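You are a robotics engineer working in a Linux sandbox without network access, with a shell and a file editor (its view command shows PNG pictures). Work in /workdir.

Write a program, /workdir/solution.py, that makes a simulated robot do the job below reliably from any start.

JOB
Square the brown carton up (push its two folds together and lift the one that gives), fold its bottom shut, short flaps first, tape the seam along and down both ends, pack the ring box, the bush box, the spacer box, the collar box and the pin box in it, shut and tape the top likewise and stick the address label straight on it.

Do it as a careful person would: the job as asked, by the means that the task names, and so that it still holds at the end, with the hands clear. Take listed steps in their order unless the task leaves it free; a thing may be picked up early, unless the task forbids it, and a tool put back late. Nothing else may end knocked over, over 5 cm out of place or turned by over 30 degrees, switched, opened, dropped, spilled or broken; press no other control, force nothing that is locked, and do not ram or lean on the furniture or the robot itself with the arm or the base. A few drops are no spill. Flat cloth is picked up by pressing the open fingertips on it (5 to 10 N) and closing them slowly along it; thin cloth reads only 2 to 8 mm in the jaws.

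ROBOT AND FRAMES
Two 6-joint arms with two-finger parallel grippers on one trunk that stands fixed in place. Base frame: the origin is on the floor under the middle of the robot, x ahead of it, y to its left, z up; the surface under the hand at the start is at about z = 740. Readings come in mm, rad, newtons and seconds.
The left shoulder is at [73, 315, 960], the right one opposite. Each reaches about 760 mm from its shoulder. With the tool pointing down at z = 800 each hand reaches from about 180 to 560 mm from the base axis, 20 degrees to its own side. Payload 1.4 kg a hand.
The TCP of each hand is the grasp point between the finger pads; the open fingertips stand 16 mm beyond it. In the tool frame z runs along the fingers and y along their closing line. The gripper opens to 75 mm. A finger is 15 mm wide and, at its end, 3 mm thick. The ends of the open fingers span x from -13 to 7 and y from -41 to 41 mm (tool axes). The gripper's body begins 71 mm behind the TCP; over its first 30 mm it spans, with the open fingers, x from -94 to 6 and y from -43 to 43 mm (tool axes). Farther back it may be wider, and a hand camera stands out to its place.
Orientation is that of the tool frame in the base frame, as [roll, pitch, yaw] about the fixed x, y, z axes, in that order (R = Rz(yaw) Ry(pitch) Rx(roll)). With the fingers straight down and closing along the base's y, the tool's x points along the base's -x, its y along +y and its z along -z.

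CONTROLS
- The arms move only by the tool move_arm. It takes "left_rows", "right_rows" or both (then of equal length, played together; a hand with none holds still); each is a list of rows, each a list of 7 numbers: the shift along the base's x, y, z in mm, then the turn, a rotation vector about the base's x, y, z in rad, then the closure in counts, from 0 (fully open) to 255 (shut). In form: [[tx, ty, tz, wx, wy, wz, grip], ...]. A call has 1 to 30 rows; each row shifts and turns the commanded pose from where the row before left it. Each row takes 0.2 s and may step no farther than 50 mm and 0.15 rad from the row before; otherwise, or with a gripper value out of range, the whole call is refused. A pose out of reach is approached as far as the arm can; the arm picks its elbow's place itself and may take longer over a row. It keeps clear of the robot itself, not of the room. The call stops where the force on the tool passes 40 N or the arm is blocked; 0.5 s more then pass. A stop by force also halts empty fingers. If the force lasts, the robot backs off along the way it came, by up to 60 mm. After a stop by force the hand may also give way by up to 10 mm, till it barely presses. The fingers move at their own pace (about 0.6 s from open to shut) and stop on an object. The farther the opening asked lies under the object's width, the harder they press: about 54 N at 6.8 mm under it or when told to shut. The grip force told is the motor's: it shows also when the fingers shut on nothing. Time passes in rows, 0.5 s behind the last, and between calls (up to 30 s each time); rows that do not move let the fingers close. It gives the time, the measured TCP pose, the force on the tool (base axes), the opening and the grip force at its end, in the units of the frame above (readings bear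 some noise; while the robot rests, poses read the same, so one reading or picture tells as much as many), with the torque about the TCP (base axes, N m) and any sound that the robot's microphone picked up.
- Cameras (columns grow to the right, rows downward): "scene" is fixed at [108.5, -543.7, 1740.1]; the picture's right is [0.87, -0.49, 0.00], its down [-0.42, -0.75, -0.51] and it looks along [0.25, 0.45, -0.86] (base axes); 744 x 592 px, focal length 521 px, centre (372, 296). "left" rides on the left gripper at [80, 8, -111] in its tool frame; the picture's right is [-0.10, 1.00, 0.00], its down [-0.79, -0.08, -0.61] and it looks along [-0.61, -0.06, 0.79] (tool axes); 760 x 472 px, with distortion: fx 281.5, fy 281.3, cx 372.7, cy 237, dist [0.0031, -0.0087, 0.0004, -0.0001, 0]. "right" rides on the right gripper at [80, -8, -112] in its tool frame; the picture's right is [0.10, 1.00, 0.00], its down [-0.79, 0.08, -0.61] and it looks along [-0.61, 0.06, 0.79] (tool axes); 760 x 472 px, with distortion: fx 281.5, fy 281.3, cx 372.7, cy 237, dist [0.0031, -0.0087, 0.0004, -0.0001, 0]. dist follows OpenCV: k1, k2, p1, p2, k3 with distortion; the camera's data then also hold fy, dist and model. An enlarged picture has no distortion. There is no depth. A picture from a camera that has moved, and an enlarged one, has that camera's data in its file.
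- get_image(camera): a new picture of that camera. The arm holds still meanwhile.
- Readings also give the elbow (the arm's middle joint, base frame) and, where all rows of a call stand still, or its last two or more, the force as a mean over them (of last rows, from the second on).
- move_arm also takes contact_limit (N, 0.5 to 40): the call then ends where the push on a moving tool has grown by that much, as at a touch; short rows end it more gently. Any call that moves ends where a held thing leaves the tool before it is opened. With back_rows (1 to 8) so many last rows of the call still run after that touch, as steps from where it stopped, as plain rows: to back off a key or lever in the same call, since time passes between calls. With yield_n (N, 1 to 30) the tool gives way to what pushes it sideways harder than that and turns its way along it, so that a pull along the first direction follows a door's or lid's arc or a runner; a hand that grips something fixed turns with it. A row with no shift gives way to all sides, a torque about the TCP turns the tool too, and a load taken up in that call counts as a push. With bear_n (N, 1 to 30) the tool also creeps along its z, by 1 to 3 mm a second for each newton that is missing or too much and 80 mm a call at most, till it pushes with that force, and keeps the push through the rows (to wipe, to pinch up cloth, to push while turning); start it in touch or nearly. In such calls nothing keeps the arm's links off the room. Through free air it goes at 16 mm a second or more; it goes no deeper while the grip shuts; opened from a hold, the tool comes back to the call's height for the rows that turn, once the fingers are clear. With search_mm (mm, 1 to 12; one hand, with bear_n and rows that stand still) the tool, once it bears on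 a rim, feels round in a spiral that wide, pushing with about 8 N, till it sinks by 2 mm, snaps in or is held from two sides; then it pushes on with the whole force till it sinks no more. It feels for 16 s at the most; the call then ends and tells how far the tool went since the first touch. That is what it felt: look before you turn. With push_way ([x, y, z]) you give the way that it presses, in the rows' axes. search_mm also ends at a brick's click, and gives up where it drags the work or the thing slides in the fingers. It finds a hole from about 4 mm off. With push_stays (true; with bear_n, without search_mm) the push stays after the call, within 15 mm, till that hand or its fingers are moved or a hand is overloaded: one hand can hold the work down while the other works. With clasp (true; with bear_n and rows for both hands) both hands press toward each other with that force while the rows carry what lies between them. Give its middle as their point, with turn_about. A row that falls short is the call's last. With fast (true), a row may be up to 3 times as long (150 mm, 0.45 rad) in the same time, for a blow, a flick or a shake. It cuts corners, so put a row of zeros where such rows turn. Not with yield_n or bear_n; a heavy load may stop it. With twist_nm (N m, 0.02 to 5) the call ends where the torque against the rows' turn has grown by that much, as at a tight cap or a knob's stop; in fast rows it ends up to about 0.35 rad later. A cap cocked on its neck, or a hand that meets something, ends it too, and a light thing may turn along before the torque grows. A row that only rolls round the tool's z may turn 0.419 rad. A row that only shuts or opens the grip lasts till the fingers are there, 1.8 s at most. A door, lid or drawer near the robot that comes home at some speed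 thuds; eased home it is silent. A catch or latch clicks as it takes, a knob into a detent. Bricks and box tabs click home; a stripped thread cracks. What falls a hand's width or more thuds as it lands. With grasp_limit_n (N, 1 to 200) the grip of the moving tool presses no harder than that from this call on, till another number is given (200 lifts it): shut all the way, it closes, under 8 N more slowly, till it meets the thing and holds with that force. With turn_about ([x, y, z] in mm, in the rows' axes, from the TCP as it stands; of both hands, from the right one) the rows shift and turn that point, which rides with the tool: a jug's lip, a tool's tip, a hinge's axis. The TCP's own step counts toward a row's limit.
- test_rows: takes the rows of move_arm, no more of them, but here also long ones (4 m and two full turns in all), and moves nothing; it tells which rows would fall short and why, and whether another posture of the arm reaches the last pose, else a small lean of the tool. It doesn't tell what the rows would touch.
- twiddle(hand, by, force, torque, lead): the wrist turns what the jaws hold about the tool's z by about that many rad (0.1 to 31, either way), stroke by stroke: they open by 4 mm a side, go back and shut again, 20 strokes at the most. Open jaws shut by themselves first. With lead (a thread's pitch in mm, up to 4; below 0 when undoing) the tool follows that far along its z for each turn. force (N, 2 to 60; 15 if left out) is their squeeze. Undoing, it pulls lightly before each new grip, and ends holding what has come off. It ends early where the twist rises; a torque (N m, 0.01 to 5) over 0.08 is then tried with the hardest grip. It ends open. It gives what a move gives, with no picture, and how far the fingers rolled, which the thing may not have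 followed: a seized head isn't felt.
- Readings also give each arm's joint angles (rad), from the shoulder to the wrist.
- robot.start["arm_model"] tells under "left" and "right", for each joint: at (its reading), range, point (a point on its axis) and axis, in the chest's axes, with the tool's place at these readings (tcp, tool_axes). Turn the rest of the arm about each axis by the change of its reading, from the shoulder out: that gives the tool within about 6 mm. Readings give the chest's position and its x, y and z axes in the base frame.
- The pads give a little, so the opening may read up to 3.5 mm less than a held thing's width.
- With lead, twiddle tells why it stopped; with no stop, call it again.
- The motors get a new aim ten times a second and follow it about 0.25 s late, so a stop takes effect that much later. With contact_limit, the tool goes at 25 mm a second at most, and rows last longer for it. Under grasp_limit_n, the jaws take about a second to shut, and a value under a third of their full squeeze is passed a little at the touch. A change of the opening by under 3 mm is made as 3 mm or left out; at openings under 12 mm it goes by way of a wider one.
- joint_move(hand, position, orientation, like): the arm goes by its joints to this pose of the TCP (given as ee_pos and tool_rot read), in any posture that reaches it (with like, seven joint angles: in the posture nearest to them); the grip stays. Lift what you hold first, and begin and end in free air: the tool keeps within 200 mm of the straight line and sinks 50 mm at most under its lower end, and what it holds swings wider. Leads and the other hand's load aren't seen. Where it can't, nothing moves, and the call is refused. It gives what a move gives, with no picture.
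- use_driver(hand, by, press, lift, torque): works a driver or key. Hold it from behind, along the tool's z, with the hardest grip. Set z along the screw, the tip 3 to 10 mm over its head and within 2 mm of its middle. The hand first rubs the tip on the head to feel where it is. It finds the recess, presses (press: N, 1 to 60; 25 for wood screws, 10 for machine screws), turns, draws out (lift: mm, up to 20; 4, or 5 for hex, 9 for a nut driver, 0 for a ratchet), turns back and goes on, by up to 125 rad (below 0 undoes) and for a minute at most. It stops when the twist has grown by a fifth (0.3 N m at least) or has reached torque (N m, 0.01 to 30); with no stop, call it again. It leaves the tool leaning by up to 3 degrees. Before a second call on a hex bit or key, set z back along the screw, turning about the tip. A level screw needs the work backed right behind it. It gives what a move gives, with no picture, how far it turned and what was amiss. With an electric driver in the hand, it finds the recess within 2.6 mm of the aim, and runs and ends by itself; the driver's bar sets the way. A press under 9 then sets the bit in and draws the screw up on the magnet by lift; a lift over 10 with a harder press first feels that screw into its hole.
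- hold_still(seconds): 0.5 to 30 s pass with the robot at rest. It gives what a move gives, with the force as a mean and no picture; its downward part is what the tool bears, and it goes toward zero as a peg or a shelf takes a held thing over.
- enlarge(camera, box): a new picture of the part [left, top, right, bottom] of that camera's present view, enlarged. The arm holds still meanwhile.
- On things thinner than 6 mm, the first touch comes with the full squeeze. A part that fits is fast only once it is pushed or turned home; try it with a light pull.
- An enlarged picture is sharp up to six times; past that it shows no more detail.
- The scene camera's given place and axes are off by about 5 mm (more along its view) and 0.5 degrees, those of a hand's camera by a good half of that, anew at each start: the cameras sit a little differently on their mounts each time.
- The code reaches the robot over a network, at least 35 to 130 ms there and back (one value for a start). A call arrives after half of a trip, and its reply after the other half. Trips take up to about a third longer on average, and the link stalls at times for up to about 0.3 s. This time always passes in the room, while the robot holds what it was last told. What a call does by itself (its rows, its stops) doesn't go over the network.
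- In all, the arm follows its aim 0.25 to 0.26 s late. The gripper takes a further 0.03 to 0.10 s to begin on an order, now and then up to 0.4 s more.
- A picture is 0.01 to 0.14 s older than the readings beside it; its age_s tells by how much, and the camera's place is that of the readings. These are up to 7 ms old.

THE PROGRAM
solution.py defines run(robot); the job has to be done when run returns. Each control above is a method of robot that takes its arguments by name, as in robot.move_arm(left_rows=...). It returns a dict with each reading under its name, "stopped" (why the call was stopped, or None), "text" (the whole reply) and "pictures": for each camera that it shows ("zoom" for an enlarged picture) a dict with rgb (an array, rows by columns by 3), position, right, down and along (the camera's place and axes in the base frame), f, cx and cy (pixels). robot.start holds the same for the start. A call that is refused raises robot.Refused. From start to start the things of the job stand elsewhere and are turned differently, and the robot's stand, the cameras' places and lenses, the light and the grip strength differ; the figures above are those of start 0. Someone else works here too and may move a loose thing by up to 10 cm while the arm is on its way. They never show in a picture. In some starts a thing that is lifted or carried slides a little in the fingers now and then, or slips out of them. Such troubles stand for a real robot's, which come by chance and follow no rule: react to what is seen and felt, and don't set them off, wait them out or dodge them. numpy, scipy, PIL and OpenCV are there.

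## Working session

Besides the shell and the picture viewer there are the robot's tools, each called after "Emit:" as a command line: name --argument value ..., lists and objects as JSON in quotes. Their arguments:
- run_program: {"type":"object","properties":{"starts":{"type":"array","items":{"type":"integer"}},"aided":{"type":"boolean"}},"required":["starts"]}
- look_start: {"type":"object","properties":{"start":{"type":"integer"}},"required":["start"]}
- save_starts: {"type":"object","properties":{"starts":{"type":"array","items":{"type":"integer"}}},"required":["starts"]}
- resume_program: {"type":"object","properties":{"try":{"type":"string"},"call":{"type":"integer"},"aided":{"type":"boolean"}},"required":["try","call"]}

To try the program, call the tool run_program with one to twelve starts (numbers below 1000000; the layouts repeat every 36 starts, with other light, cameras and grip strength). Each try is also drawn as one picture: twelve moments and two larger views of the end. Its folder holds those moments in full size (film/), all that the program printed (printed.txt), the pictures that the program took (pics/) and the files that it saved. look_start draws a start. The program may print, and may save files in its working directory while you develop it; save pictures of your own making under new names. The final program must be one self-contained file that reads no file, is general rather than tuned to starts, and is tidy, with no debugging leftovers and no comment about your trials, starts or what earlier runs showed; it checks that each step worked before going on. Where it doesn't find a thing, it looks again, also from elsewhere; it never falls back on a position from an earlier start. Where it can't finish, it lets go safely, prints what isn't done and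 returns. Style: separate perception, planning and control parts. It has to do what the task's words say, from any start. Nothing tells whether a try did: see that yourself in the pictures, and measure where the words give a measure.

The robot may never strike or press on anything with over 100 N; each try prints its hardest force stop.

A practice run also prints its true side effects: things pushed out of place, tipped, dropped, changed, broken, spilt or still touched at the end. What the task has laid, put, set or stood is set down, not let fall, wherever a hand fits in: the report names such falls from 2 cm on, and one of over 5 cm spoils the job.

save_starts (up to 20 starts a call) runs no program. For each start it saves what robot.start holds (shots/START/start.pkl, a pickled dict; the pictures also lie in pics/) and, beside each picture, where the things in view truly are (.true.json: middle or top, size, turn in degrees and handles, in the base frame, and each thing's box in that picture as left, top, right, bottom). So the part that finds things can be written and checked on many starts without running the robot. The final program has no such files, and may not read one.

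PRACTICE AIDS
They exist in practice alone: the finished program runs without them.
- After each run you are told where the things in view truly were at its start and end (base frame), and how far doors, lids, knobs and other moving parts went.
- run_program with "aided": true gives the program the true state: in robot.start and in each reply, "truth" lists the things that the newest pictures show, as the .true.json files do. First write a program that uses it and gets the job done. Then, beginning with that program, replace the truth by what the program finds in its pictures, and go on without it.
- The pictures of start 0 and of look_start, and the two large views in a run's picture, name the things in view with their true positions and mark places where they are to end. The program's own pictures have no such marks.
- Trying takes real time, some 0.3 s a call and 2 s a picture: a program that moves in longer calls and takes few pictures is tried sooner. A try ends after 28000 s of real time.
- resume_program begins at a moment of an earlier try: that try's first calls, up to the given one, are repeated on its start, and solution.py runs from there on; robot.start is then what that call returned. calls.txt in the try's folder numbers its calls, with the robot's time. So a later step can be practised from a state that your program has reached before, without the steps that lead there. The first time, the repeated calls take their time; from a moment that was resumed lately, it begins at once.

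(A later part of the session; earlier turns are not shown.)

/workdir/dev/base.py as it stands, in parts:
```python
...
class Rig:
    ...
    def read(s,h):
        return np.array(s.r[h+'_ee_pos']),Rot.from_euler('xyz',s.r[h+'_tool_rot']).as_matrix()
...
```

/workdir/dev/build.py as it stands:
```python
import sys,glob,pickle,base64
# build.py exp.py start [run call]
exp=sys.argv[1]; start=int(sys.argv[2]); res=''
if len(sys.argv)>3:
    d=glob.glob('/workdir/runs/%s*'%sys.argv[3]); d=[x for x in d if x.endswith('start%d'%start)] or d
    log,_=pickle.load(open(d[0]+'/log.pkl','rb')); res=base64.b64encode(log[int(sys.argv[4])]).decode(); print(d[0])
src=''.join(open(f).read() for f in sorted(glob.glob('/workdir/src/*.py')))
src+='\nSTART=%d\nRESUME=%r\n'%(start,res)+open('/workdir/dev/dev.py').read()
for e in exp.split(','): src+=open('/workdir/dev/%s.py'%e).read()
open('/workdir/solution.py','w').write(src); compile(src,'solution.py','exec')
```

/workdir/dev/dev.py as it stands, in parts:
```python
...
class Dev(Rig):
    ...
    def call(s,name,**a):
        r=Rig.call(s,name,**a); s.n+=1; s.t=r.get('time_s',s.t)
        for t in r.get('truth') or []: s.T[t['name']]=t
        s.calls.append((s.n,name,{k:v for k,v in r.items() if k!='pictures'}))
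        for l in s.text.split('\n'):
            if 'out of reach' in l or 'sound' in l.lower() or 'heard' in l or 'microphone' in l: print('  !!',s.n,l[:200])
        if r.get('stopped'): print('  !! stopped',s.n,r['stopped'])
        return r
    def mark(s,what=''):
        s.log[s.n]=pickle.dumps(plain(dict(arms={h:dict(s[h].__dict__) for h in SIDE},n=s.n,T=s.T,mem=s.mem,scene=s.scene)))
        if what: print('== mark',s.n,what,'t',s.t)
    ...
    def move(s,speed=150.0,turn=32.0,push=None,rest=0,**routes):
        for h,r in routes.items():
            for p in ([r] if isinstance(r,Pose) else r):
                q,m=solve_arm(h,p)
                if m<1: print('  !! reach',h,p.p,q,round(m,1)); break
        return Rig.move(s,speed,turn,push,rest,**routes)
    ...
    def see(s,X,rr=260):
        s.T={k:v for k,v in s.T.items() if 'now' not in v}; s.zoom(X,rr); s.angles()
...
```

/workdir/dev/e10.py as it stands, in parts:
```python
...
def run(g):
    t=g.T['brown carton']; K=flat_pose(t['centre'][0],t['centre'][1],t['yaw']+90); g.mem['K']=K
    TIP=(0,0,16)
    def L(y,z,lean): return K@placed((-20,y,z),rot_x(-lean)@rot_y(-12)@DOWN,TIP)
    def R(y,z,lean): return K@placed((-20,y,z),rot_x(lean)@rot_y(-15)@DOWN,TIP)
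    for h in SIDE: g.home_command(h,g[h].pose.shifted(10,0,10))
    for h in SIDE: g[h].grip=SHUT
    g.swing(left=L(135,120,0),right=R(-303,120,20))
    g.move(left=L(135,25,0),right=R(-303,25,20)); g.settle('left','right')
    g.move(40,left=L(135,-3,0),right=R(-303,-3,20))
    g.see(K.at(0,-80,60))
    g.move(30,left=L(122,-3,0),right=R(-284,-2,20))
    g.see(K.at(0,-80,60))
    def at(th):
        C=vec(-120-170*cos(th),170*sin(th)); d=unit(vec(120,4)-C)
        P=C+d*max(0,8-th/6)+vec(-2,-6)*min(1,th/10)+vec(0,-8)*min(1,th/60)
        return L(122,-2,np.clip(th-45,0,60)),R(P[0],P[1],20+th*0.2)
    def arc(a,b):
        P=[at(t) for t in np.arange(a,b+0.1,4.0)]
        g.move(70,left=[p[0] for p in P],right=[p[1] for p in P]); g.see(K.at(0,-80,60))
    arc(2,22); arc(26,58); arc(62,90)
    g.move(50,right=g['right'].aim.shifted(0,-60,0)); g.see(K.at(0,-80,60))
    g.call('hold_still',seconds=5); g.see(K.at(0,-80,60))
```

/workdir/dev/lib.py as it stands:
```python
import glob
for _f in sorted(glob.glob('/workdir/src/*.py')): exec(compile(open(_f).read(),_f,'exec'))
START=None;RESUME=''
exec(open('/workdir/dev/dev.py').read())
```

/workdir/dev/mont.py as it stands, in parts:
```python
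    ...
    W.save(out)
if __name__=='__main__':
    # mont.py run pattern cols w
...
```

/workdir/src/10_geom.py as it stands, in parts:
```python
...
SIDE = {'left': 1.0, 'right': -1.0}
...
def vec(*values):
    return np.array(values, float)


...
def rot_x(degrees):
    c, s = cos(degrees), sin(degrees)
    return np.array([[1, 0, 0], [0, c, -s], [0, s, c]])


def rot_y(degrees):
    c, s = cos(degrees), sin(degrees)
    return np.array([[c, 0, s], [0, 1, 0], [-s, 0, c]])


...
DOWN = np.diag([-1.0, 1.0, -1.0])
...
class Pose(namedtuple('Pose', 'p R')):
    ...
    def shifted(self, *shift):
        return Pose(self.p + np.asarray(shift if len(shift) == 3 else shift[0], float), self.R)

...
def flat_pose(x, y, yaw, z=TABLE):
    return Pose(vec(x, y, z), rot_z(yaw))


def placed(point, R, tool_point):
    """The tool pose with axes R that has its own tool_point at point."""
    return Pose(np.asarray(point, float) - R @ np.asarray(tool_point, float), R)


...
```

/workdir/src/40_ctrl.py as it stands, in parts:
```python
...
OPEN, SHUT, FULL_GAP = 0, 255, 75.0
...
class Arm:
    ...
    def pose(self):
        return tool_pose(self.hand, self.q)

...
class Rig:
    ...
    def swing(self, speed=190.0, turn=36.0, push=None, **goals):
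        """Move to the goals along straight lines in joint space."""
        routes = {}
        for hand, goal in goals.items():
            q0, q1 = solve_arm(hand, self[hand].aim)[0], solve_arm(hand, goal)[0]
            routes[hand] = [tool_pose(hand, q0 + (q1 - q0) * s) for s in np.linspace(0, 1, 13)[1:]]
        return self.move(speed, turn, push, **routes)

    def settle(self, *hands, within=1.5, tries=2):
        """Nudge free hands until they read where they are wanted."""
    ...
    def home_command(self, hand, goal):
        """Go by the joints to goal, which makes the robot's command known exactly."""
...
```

View /workdir/view/m.png

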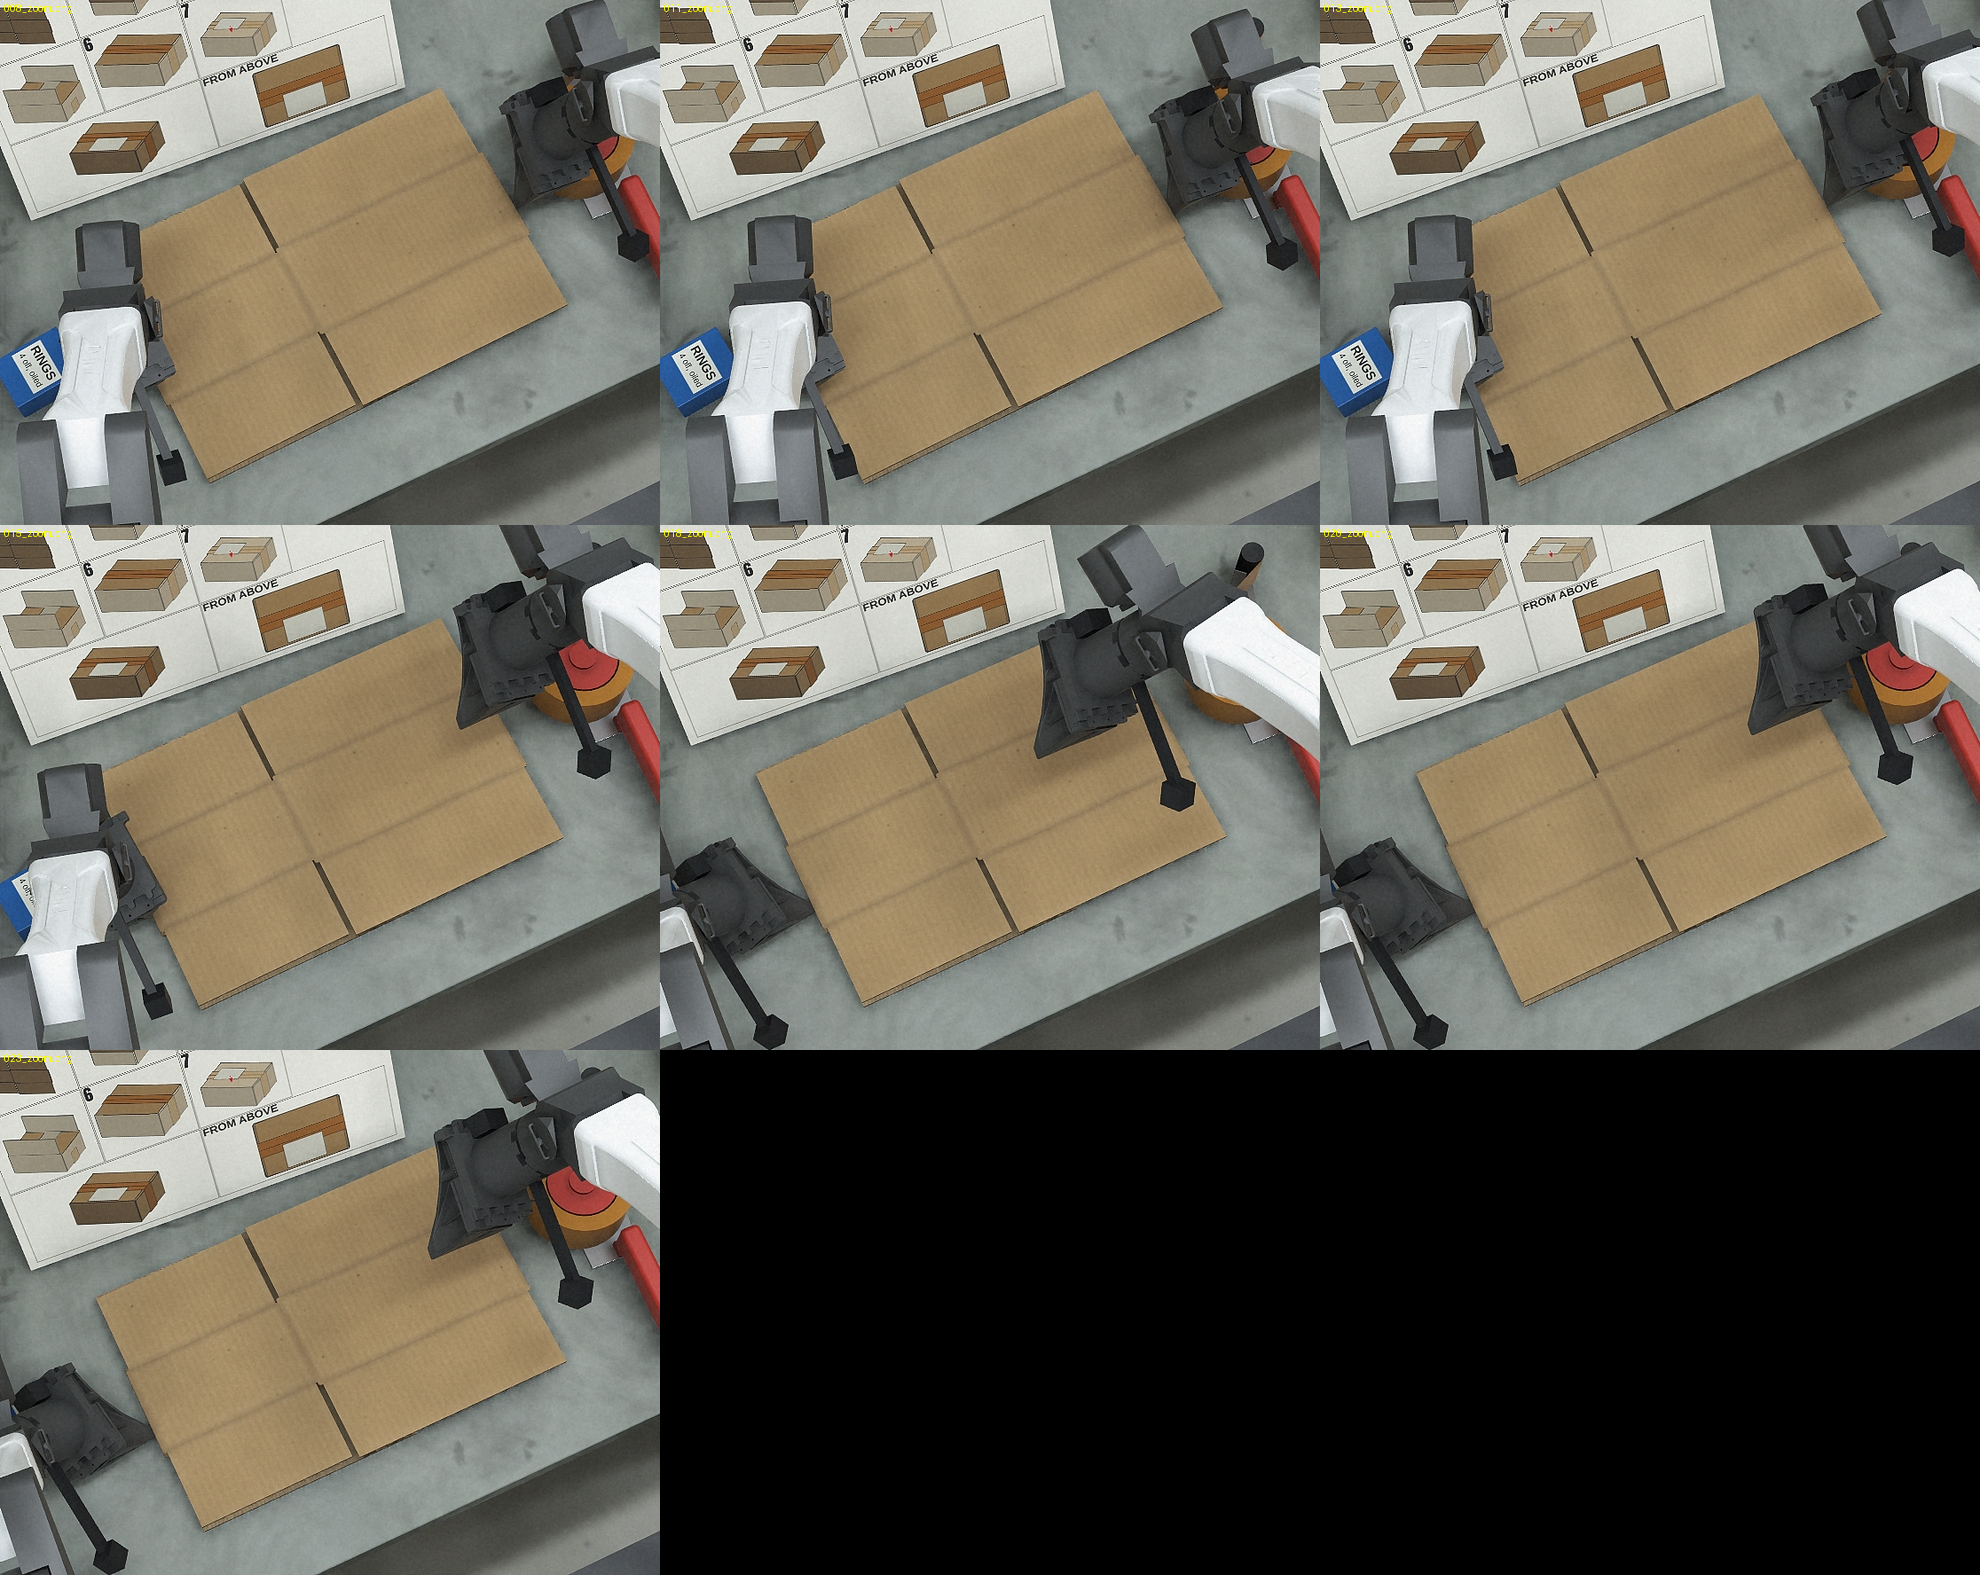

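View /workdir/runs/010_start6/film.png

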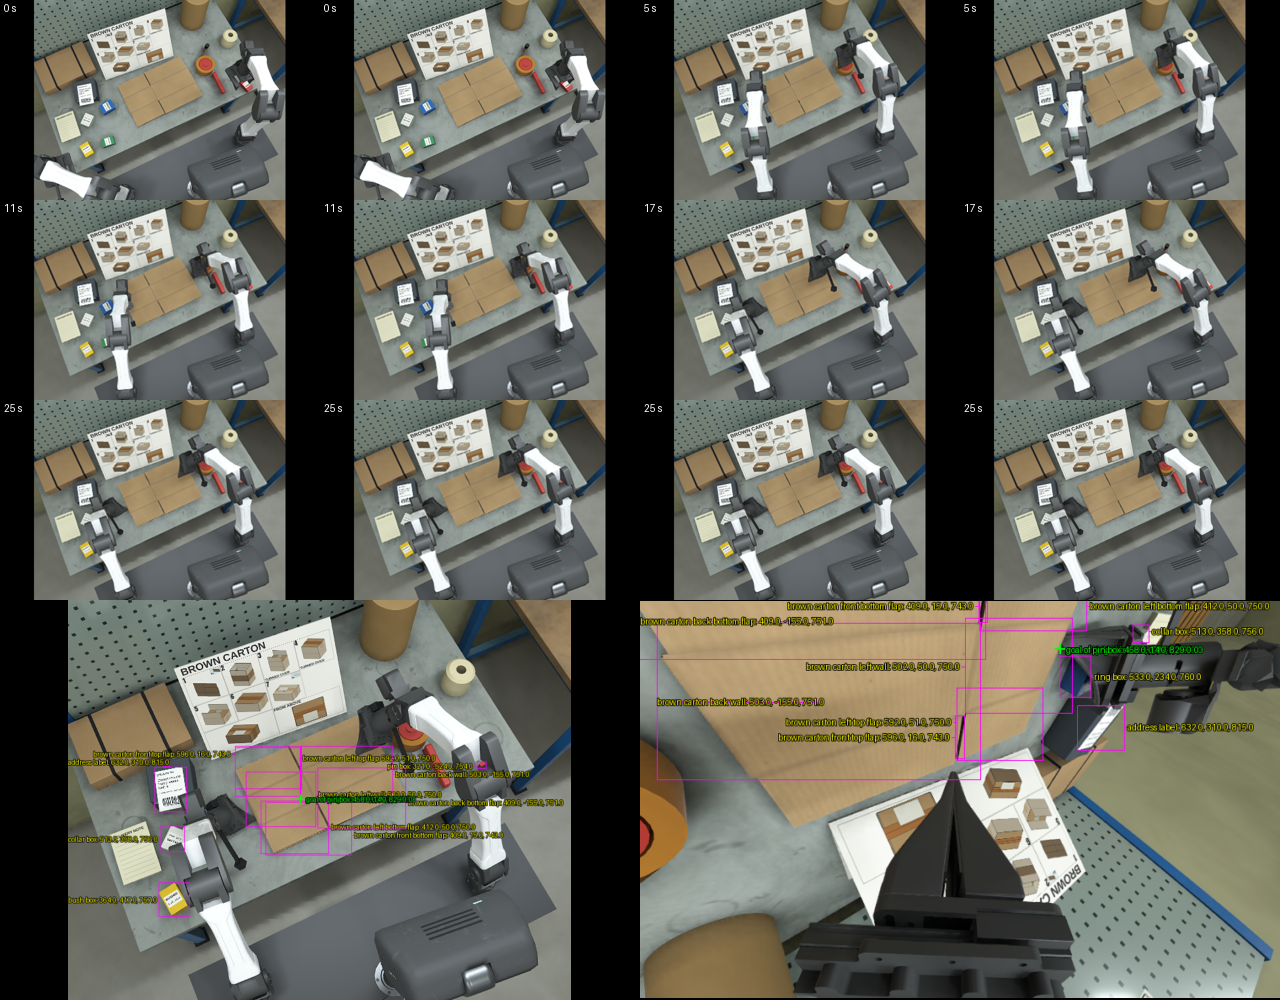

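```bash
cd /workdir; cat > dev/lay.py <<'E'
exec(open('/workdir/dev/lib.py').read())
import json
def layout(s):
    T={}
    for c in ('scene','left','right'):
        t=json.load(open(f'/workdir/shots/{s}/pics/000_{c}.true.json'))
        for x in (t if isinstance(t,list) else t['things']): T[x['name']]=x
    return T
if __name__=='__main__':
  tiles=[]
  for s in range(36):
    T=layout(s); im=np.full((330,620,3),255,np.uint8)
    px=lambda P: np.int32(np.c_[(620-P[:,1])*0.48,(790-P[:,0])*0.48])
    def rect(c,yaw,l,w,col,off=(0,0)):
        K=flat_pose(c[0],c[1],yaw); P=K.at(np.array([[a*l/2+off[0],b*w/2+off[1],0] for a,b in((1,1),(1,-1),(-1,-1),(-1,1))])); cv2.polylines(im,[px(P)],True,col,2)
    for k,t in T.items():
        if k=='brown carton': rect(t['centre'],t['yaw']+90,272,410,(30,90,150),(0,-85)); rect(t['centre'],t['yaw']+90,101,240,(30,90,150))
        elif 'box' in k: rect(t['centre'],t['yaw'],t['size'][0],t['size'][1],dict(ring=(255,0,0),bush=(0,200,230),spacer=(0,160,0),collar=(130,130,130),pin=(0,0,255))[k.split()[0]])
        elif 'label' in k: rect(t['centre'],t['yaw'],120,140,(0,0,0))
        elif 'gun' in k:
            rect(t['centre'],t['yaw'],125,20,(0,0,200),(-90,-17.5)); K=flat_pose(*t['centre'][:2],t['yaw'])
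            cv2.circle(im,tuple(px(K.at(38,8.5,0)[None])[0].tolist()),26,(0,120,255),2); cv2.circle(im,tuple(px(K.at(142,-50,0)[None])[0].tolist()),6,(0,0,0),2)
        elif 'spool' in k or 'pad' in k: rect(t['centre'],t['yaw'],t['size'][0],t['size'][1],(200,200,200))
    dx=T['twine spool']['centre'][0]-560 if 'twine spool' in T else T['delivery note pad']['centre'][0]-480 if 'delivery note pad' in T else None
    dy=T['twine spool']['centre'][1]+520 if 'twine spool' in T else T['delivery note pad']['centre'][1]-520 if 'delivery note pad' in T else None
    if dx is not None:
        cv2.polylines(im,[px(np.array([[210+dx,700],[210+dx,-700]]))],False,(90,90,90),1); cv2.polylines(im,[px(np.array([[650+dx,200+dy],[650+dx,-200+dy]]))],False,(90,90,90),3)
    for y in(300,-300): cv2.circle(im,tuple(px(np.array([[120,y]]))[0].tolist()),6,(0,0,0),-1)
    cv2.putText(im,f'{s} {dx} {dy}',(5,20),0,0.7,(0,0,0),2); im[-1]=0; im[:,-1]=0; tiles.append(im)
  for k in range(2):
    cv2.imwrite(f'/workdir/view/lay{k}.png',np.vstack([np.hstack(tiles[18*k+3*i:18*k+3*i+3]) for i in range(6)]))
E
python3 dev/lay.py
```

```text
(no output)
```

View /workdir/view/lay0.png

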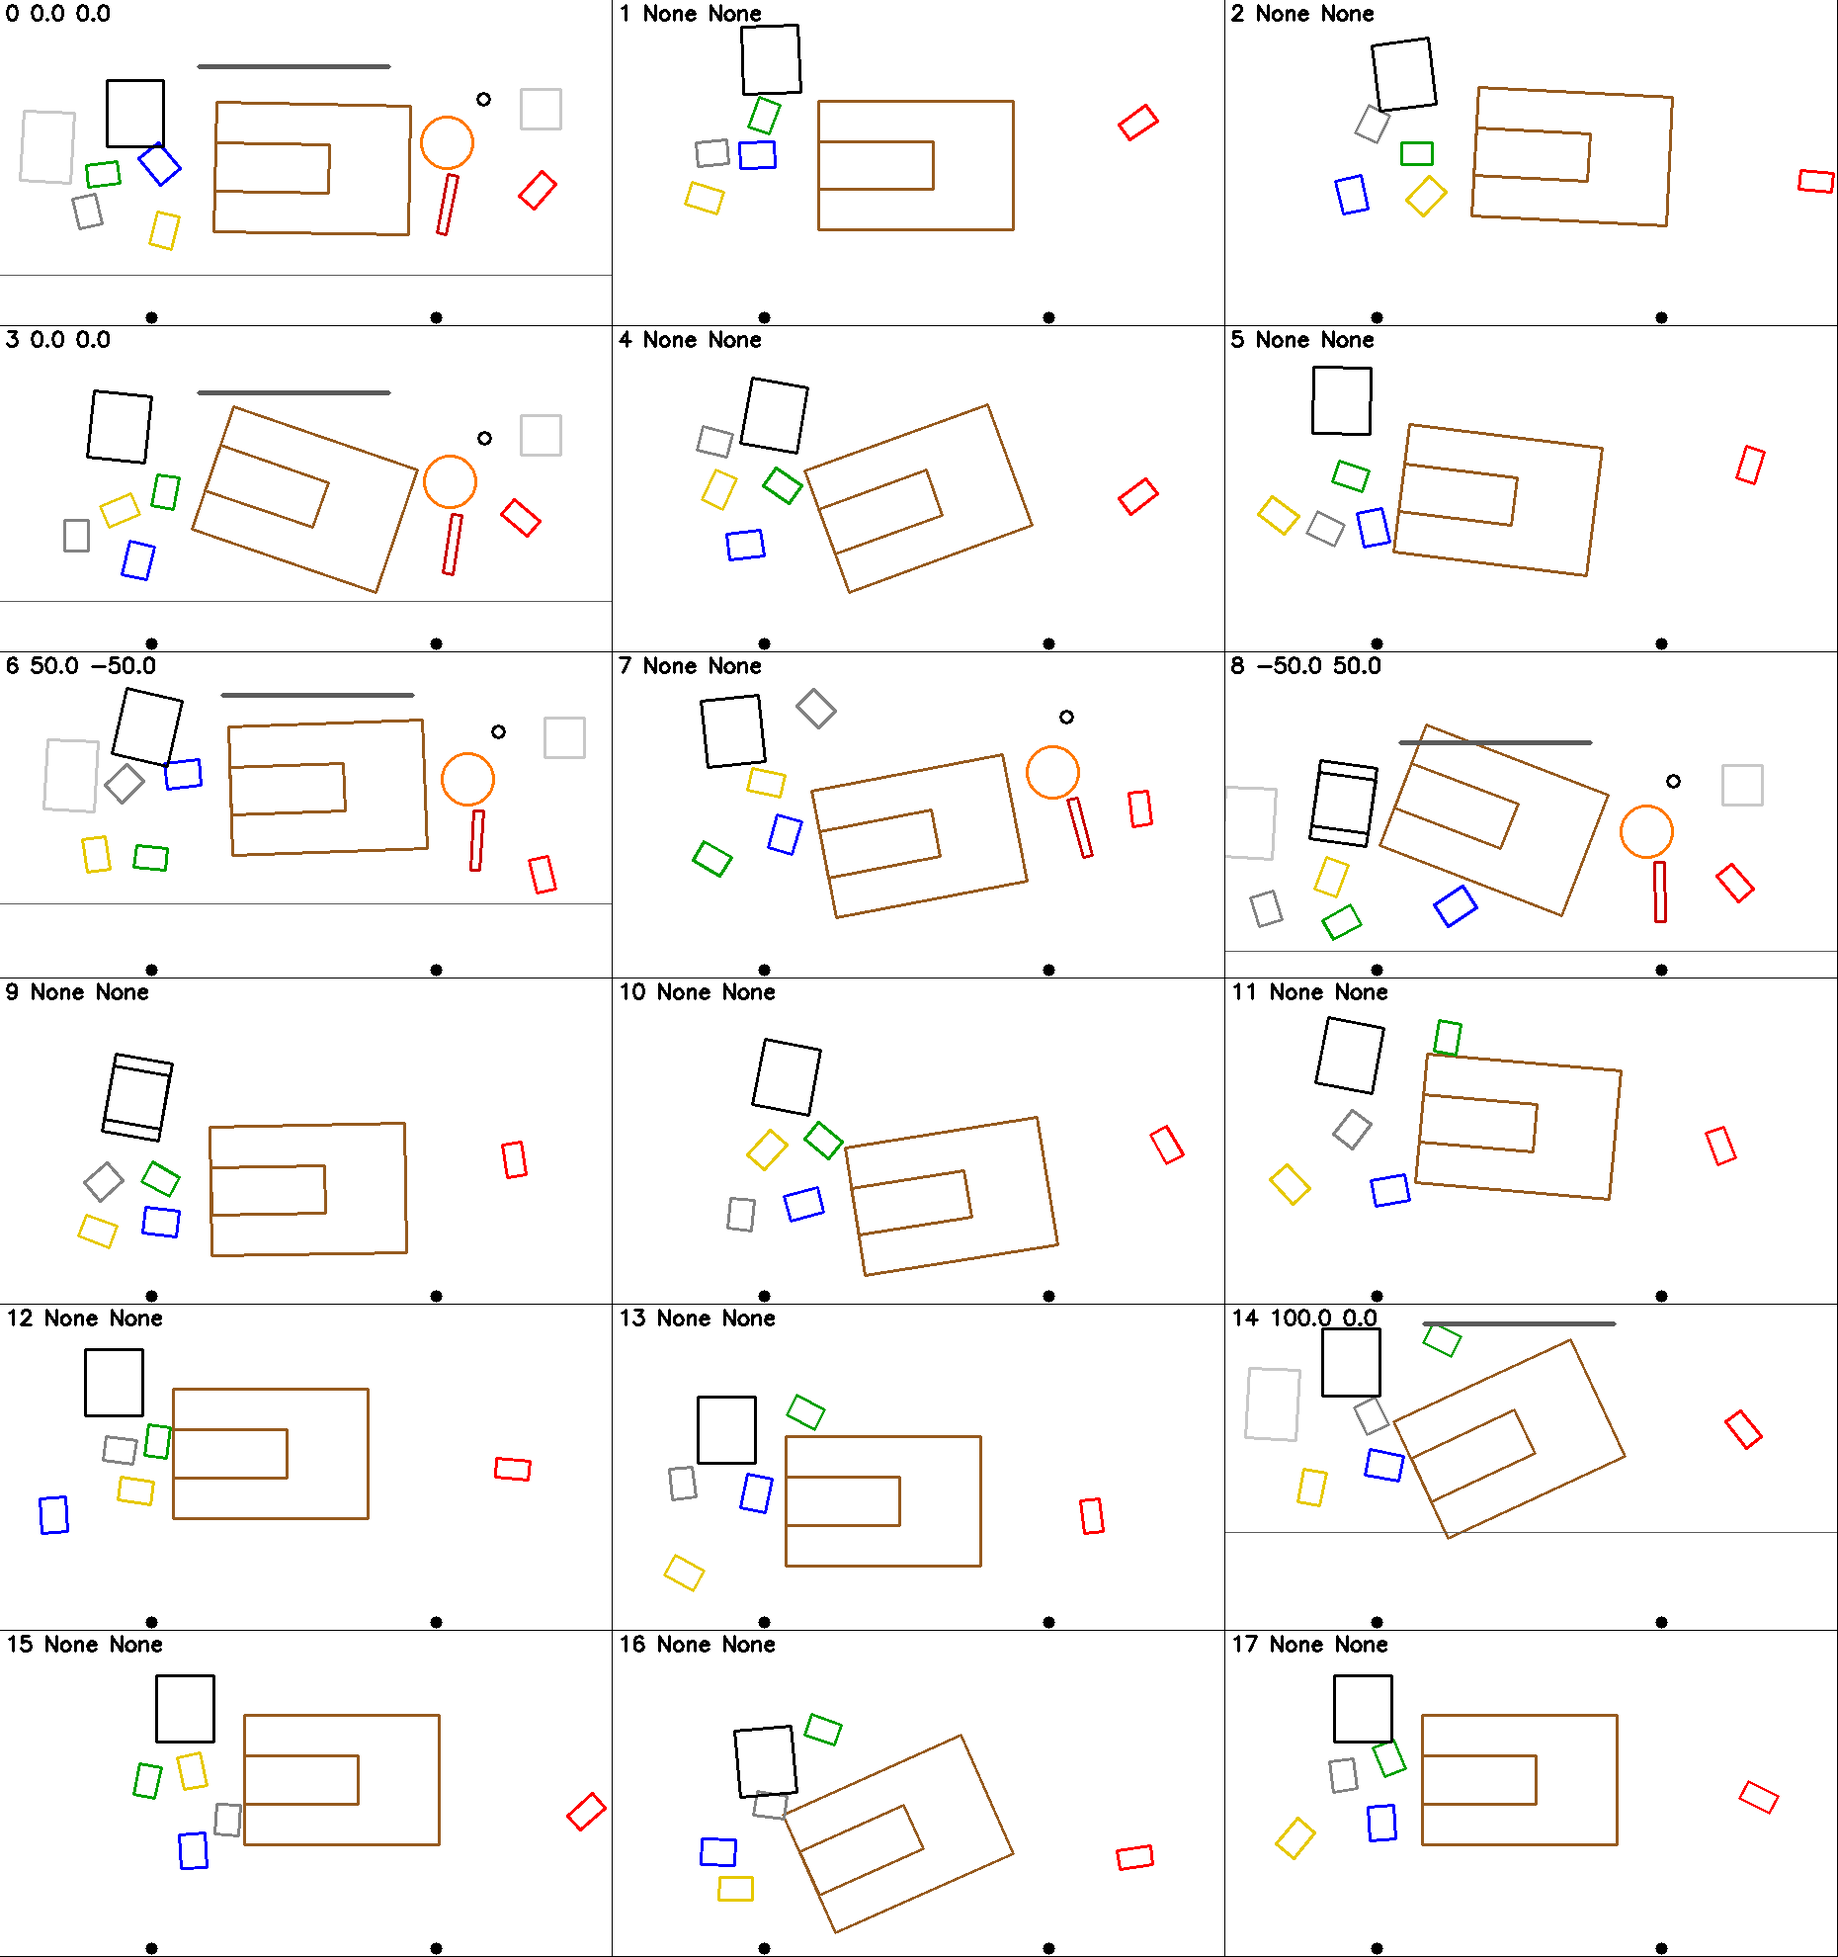

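View /workdir/view/lay1.png

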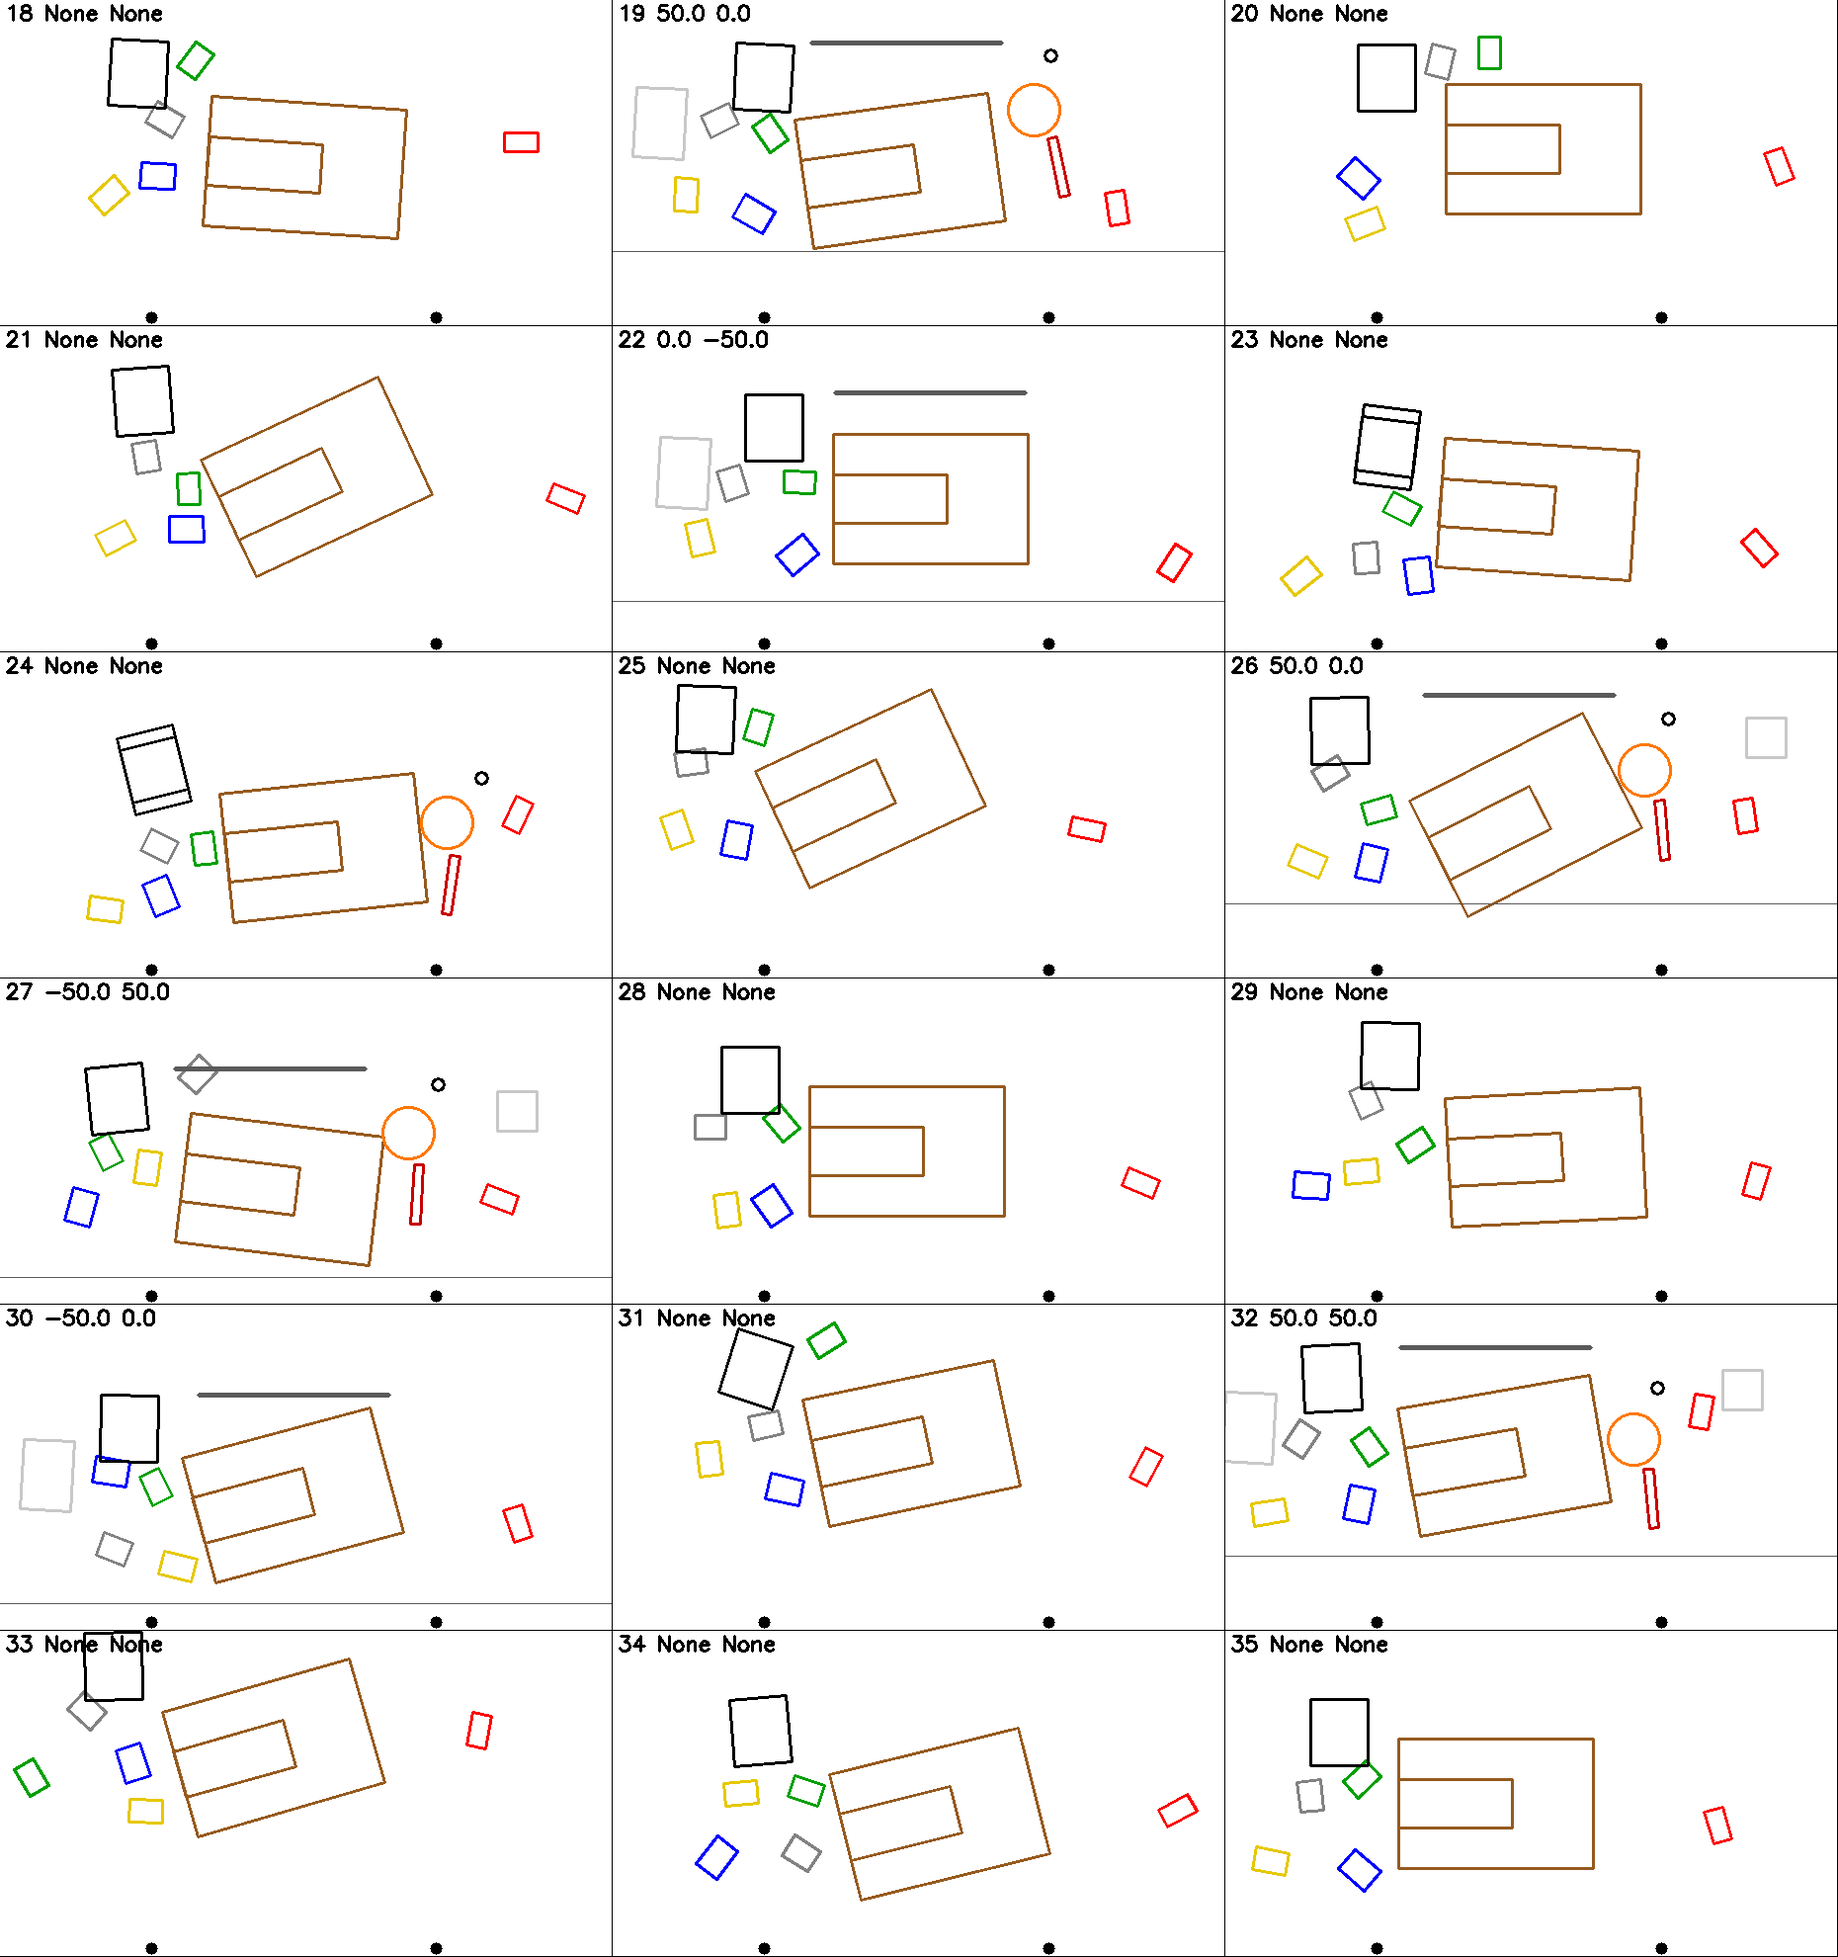

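```bash
cd /workdir; cat >> dev/dev.py <<'E'
def tipzoom(g,h,w=110): 
    g.call('enlarge',camera=h,box=[372-w,200-int(w*.62),372+w,200+int(w*.62)]); g.mark()
def force(*F): return lambda pose: np.r_[vec(*F),0,0,0]
def carton(g):
    t=g.T['brown carton']; return flat_pose(t['centre'][0],t['centre'][1],t['yaw']+90)
TIP=(0,0,16)
E
cat > dev/e11.py <<'E'
@guarded
def run(g):
    K=carton(g)
    def L(y,z,lean): return K@placed((0,y,z),rot_x(-lean)@rot_y(-12)@DOWN,TIP)
    def R(y,z,lean): return K@placed((0,y,z),rot_x(lean)@rot_y(-12)@DOWN,TIP)
    for h in SIDE: g.home_command(h,g[h].pose.shifted(10,0,10))
    for h in SIDE: g[h].grip=SHUT
    g.swing(left=L(70,120,0),right=R(-200,120,0))
    g.move(left=L(70,25,0),right=R(-200,25,0)); g.settle('left','right')
    for z in (15,10,5,0,-5,-10): g.move(40,left=L(70,z,0),right=R(-200,z,0))
    K=flat_pose(420,30,0)
    g.move(80,left=L(70,-10,0),right=R(-200,-10,0))
    g.move(80,left=L(70,40,0),right=R(-200,40,0))
    g.see(K.at(0,-80,60)); K=carton(g)
    g.move(left=L(135,40,0),right=R(-310,40,40)); g.settle('left','right')
    g.move(40,left=L(135,-6,0),right=R(-310,-6,40)); g.mark('down')
    g.see(K.at(0,-80,60)); tipzoom(g,'right'); tipzoom(g,'left')
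    for y in (-290,-280,-270,-260):
        g.move(30,left=L(122,-6,0),right=R(y,-6,40))
        g.see(K.at(0,-80,60)); tipzoom(g,'right')
    tipzoom(g,'left')
    for y,z in ((-258,10),(-256,25),(-252,45)):
        g.move(30,right=R(y,z,40))
        g.see(K.at(0,-80,60)); tipzoom(g,'right')
E
python3 dev/build.py e11 6
```

```text
(no output)
```

Emit:
run_program --starts '[6]' --aided true

```text
start 6: the program ran to its end; ended at 35 s after 44 calls; force stops 0; side effects: order carton left is still touched; picture: runs/011_start6/film.png
truly, at the start (base frame, mm): brown carton middle [502.0, 14.0, 742.0], turned -88.0 degrees; ring box middle [533.0, 234.0, 760.0], turned -174.0 degrees; brown carton inside top [457.0, 13.0, 828.0], turned -88.0 degrees; bush box middle [364.0, 417.0, 757.0], turned -82.0 degrees; spacer box middle [357.0, 302.0, 755.0], turned 174.0 degrees; collar box middle [513.0, 358.0, 756.0], turned 44.0 degrees; pin box middle [321.0, -524.0, 754.0], turned 103.0 degrees; address label middle [632.0, 310.0, 815.0], turned -103.0 degrees; red tape gun middle [484.0, -373.0, 769.0], turned -3.0 degrees; brown carton right bottom flap middle [417.0, -193.0, 745.0], turned to -0.0 degrees (shut 90.0, open 0.0); brown carton back bottom flap middle [412.0, -158.0, 752.0], turned to 0.0 degrees (shut 90.0, open 0.0); delivery note pad middle [530.0, 470.0, 746.0], turned -93.0 degrees; twine spool middle [610.0, -570.0, 785.0], turned -90.0 degrees; brown carton back wall middle [506.0, -156.0, 752.0], turned to 178.0 degrees (shut 90.0, open 0.0); brown carton right top flap middle [597.0, -188.0, 745.0], turned to -0.0 degrees (shut 90.0, open 0.0)
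truly, at the end (base frame, mm): brown carton middle [439.0, 38.0, 745.0], turned -88.0 degrees; ring box middle [533.0, 234.0, 760.0], turned -174.0 degrees; brown carton inside top [395.0, 34.0, 832.0], turned -88.0 degrees; bush box middle [364.0, 417.0, 757.0], turned -82.0 degrees; spacer box middle [357.0, 302.0, 755.0], turned 174.0 degrees; collar box middle [513.0, 358.0, 756.0], turned 44.0 degrees; address label middle [632.0, 310.0, 815.0], turned -103.0 degrees; brown carton right wall middle [447.0, -167.0, 742.0], turned to 2.0 degrees (shut 90.0, open 0.0); brown carton left wall middle [438.0, 73.0, 753.0], turned to 2.0 degrees (shut 90.0, open 0.0); brown carton back wall middle [445.0, -132.0, 750.0], turned to 178.0 degrees (shut 90.0, open 0.0); brown carton right bottom flap middle [357.0, -170.0, 742.0], turned to 0.0 degrees (shut 90.0, open 0.0); brown carton left top flap middle [528.0, 76.0, 753.0], turned to 0.0 degrees (shut 90.0, open 0.0); brown carton left bottom flap middle [348.0, 70.0, 753.0], turned to 0.0 degrees (shut 90.0, open 0.0); brown carton right top flap middle [537.0, -164.0, 742.0], turned to 0.0 degrees (shut 90.0, open 0.0); brown carton back bottom flap middle [352.0, -135.0, 750.0], turned to 0.0 degrees (shut 90.0, open 0.0); brown carton back top flap middle [539.0, -129.0, 750.0], turned to 0.0 degrees (shut 90.0, open 0.0)
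truly, parts that move: brown carton right bottom flap turns from 90 (shut) to 0 (open) degrees: -0 at the start, -0 to -0 on the way, 0 at the end; brown carton back bottom flap turns from 90 (shut) to 0 (open) degrees: 0 at the start, 0 to 0 on the way, 0 at the end; brown carton back wall turns from 90 (shut) to 0 (open) degrees: 178 at the start, 178 to 178 on the way, 178 at the end; brown carton right top flap turns from 90 (shut) to 0 (open) degrees: -0 at the start, -0 to -0 on the way, 0 at the end; brown carton left wall turns from 90 (shut) to 0 (open) degrees: 2 at the start, 2 to 2 on the way, 2 at the end; brown carton back top flap turns from 90 (shut) to 0 (open) degrees: 0 at the start, 0 to 0 on the way, 0 at the end; brown carton left bottom flap turns from 90 (shut) to 0 (open) degrees: 0 at the start, 0 to 0 on the way, 0 at the end; brown carton left top flap turns from 90 (shut) to 0 (open) degrees: 0 at the start, 0 to 0 on the way, 0 at the end
dq [ 0.1  1.2 -0.3 -0.2  1.1  0.2] g0
   #15 bb=0 fb=0 lb=0 rb=-0 lt=0 rt=-0 bw=178 lw=2 [442.0, 28.0, 742.0] [240.0, 101.0, 4.0] -89.0 0
16 L [433.  161.8 786.6] e [-3.3 -1.1 -9.1] dq [ 0.3  1.4  0.  -0.3 -0.1 -0. ] g0
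16 R [ 446.7 -292.5  790. ] e [ 2.4 -0.4 -2. ] dq [ 0.4  0.1 -0.3 -0.5  1.2  0.8] g0
17 L [434.3 164.  794.5] e [-2.   1.1 -1.2] dq [-0.1 -0.1  0.5 -0.2 -0.3 -0.3] g0
17 R [ 440.7 -290.4  791.8] e [-3.5  1.7 -0.2] dq [-0.1  0.1  0.3  0.4 -0.8 -0.5] g0
18 L [434.  162.9 794.6] e [-2.3  0.  -1.1] dq [ 0.  -0.   0.3  0.1 -0.1  0.3] g0
18 R [ 448.2 -290.7  794.8] e [4.  1.3 2.8] dq [ 0.1  0.1 -0.7  0.1 -0.8 -0.3] g0
19 L [439.6 160.9 756.7] e [ 3.3 -2.1  7.1] dq [ 0.  -1.1 -0.   0.  -0.1  0.4] g0
19 R [ 443.6 -283.1  760.8] e [-0.6  9.  14.8] dq [ 0.3 -1.5  0.3  1.6 -3.1 -0.2] g0
== mark 19 down t 24.6
   #20 bb=0 lb=0 rb=-0 lt=0 rt=-0 bw=178 lw=2 [442.0, 28.0, 742.0] [240.0, 101.0, 4.0] -89.0 0
23 L [439.9 151.2 756.2] e [3.4 1.3 6.5] dq [-0.3 -1.  -0.   0.2  0.1  0.2] g0
23 R [ 449.1 -273.5  758.6] e [ 5.2 -1.5 12.6] dq [-0.9 -1.1 -0.3  0.5 -2.8 -0.7] g0
   #24 lb=0 rb=-0 ft=0 lt=0 rt=-0 bw=178 lw=2 [441.0, 30.0, 743.0] [240.0, 101.0, 4.0] -88.0 0
26 L [441.2 152.5 757.3] e [4.6 2.6 7.7] dq [-0.3 -1.  -0.4  0.6  0.6  0.3] g0
26 R [ 449.9 -267.5  756.6] e [ 6.2 -5.5 10.6] dq [-1.2 -1.  -0.4  0.4 -1.9 -0.7] g0
   #27 lb=0 rb=-0 ft=0 lt=0 rt=-0 bw=178 lw=2 [440.0, 34.0, 745.0] [240.0, 101.0, 4.0] -88.0 1
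29 L [439.5 155.6 757.2] e [2.9 5.7 7.6] dq [-0.3 -1.  -0.4  1.3  1.4  0.3] g0
29 R [ 452.2 -261.7  755.3] e [ 8.6 -9.7  9.4] dq [-1.5 -0.9 -0.7  0.2 -1.  -0.5] g0
   #30 lb=0 rb=0 ft=0 lt=0 rt=0 bw=178 lw=2 [440.0, 37.0, 746.0] [240.0, 101.0, 4.0] -88.0 2
32 L [438.7 158.1 756.5] e [2.1 8.2 6.8] dq [-0.3 -0.9 -0.4  1.5  2.1  0.3] g0
32 R [ 453.1 -253.5  755. ] e [  9.7 -11.4   9. ] dq [-1.8 -1.  -0.5 -0.3 -0.8 -0.3] g0
   #33 lb=0 rb=0 ft=0 lt=0 rt=0 bw=178 lw=2 [440.0, 40.0, 746.0] [240.0, 101.0, 4.0] -87.0 2
36 R [ 442.1 -241.9  756.7] e [-1.3 -1.9 -5.3] dq [-0.4  0.9  0.1 -0.6 -0.5 -0.3] g0
   #37 bb=0 lb=0 rb=0 lt=0 rt=0 bw=178 lw=2 [439.0, 39.0, 746.0] [240.0, 101.0, 4.0] -88.0 2
39 R [ 435.4 -237.5  768.1] e [-7.9  0.6 -8.9] dq [-0.2  1.4  0.4  0.3 -0.5 -0.3] g0
   #40 bb=0 lb=0 rb=0 bt=0 lt=0 rt=0 bw=178 lw=2 [439.0, 38.0, 745.0] [240.0, 101.0, 4.0] -88.0 2
42 R [ 437.6 -233.4  790.2] e [-5.6  0.7 -6.8] dq [-0.2  1.1  0.4 -0.  -0.7 -0.3] g0
   #43 bb=0 lb=0 rb=0 bt=0 lt=0 rt=0 bw=178 lw=2 [439.0, 38.0, 745.0] [240.0, 101.0, 4.0] -88.0 2
```

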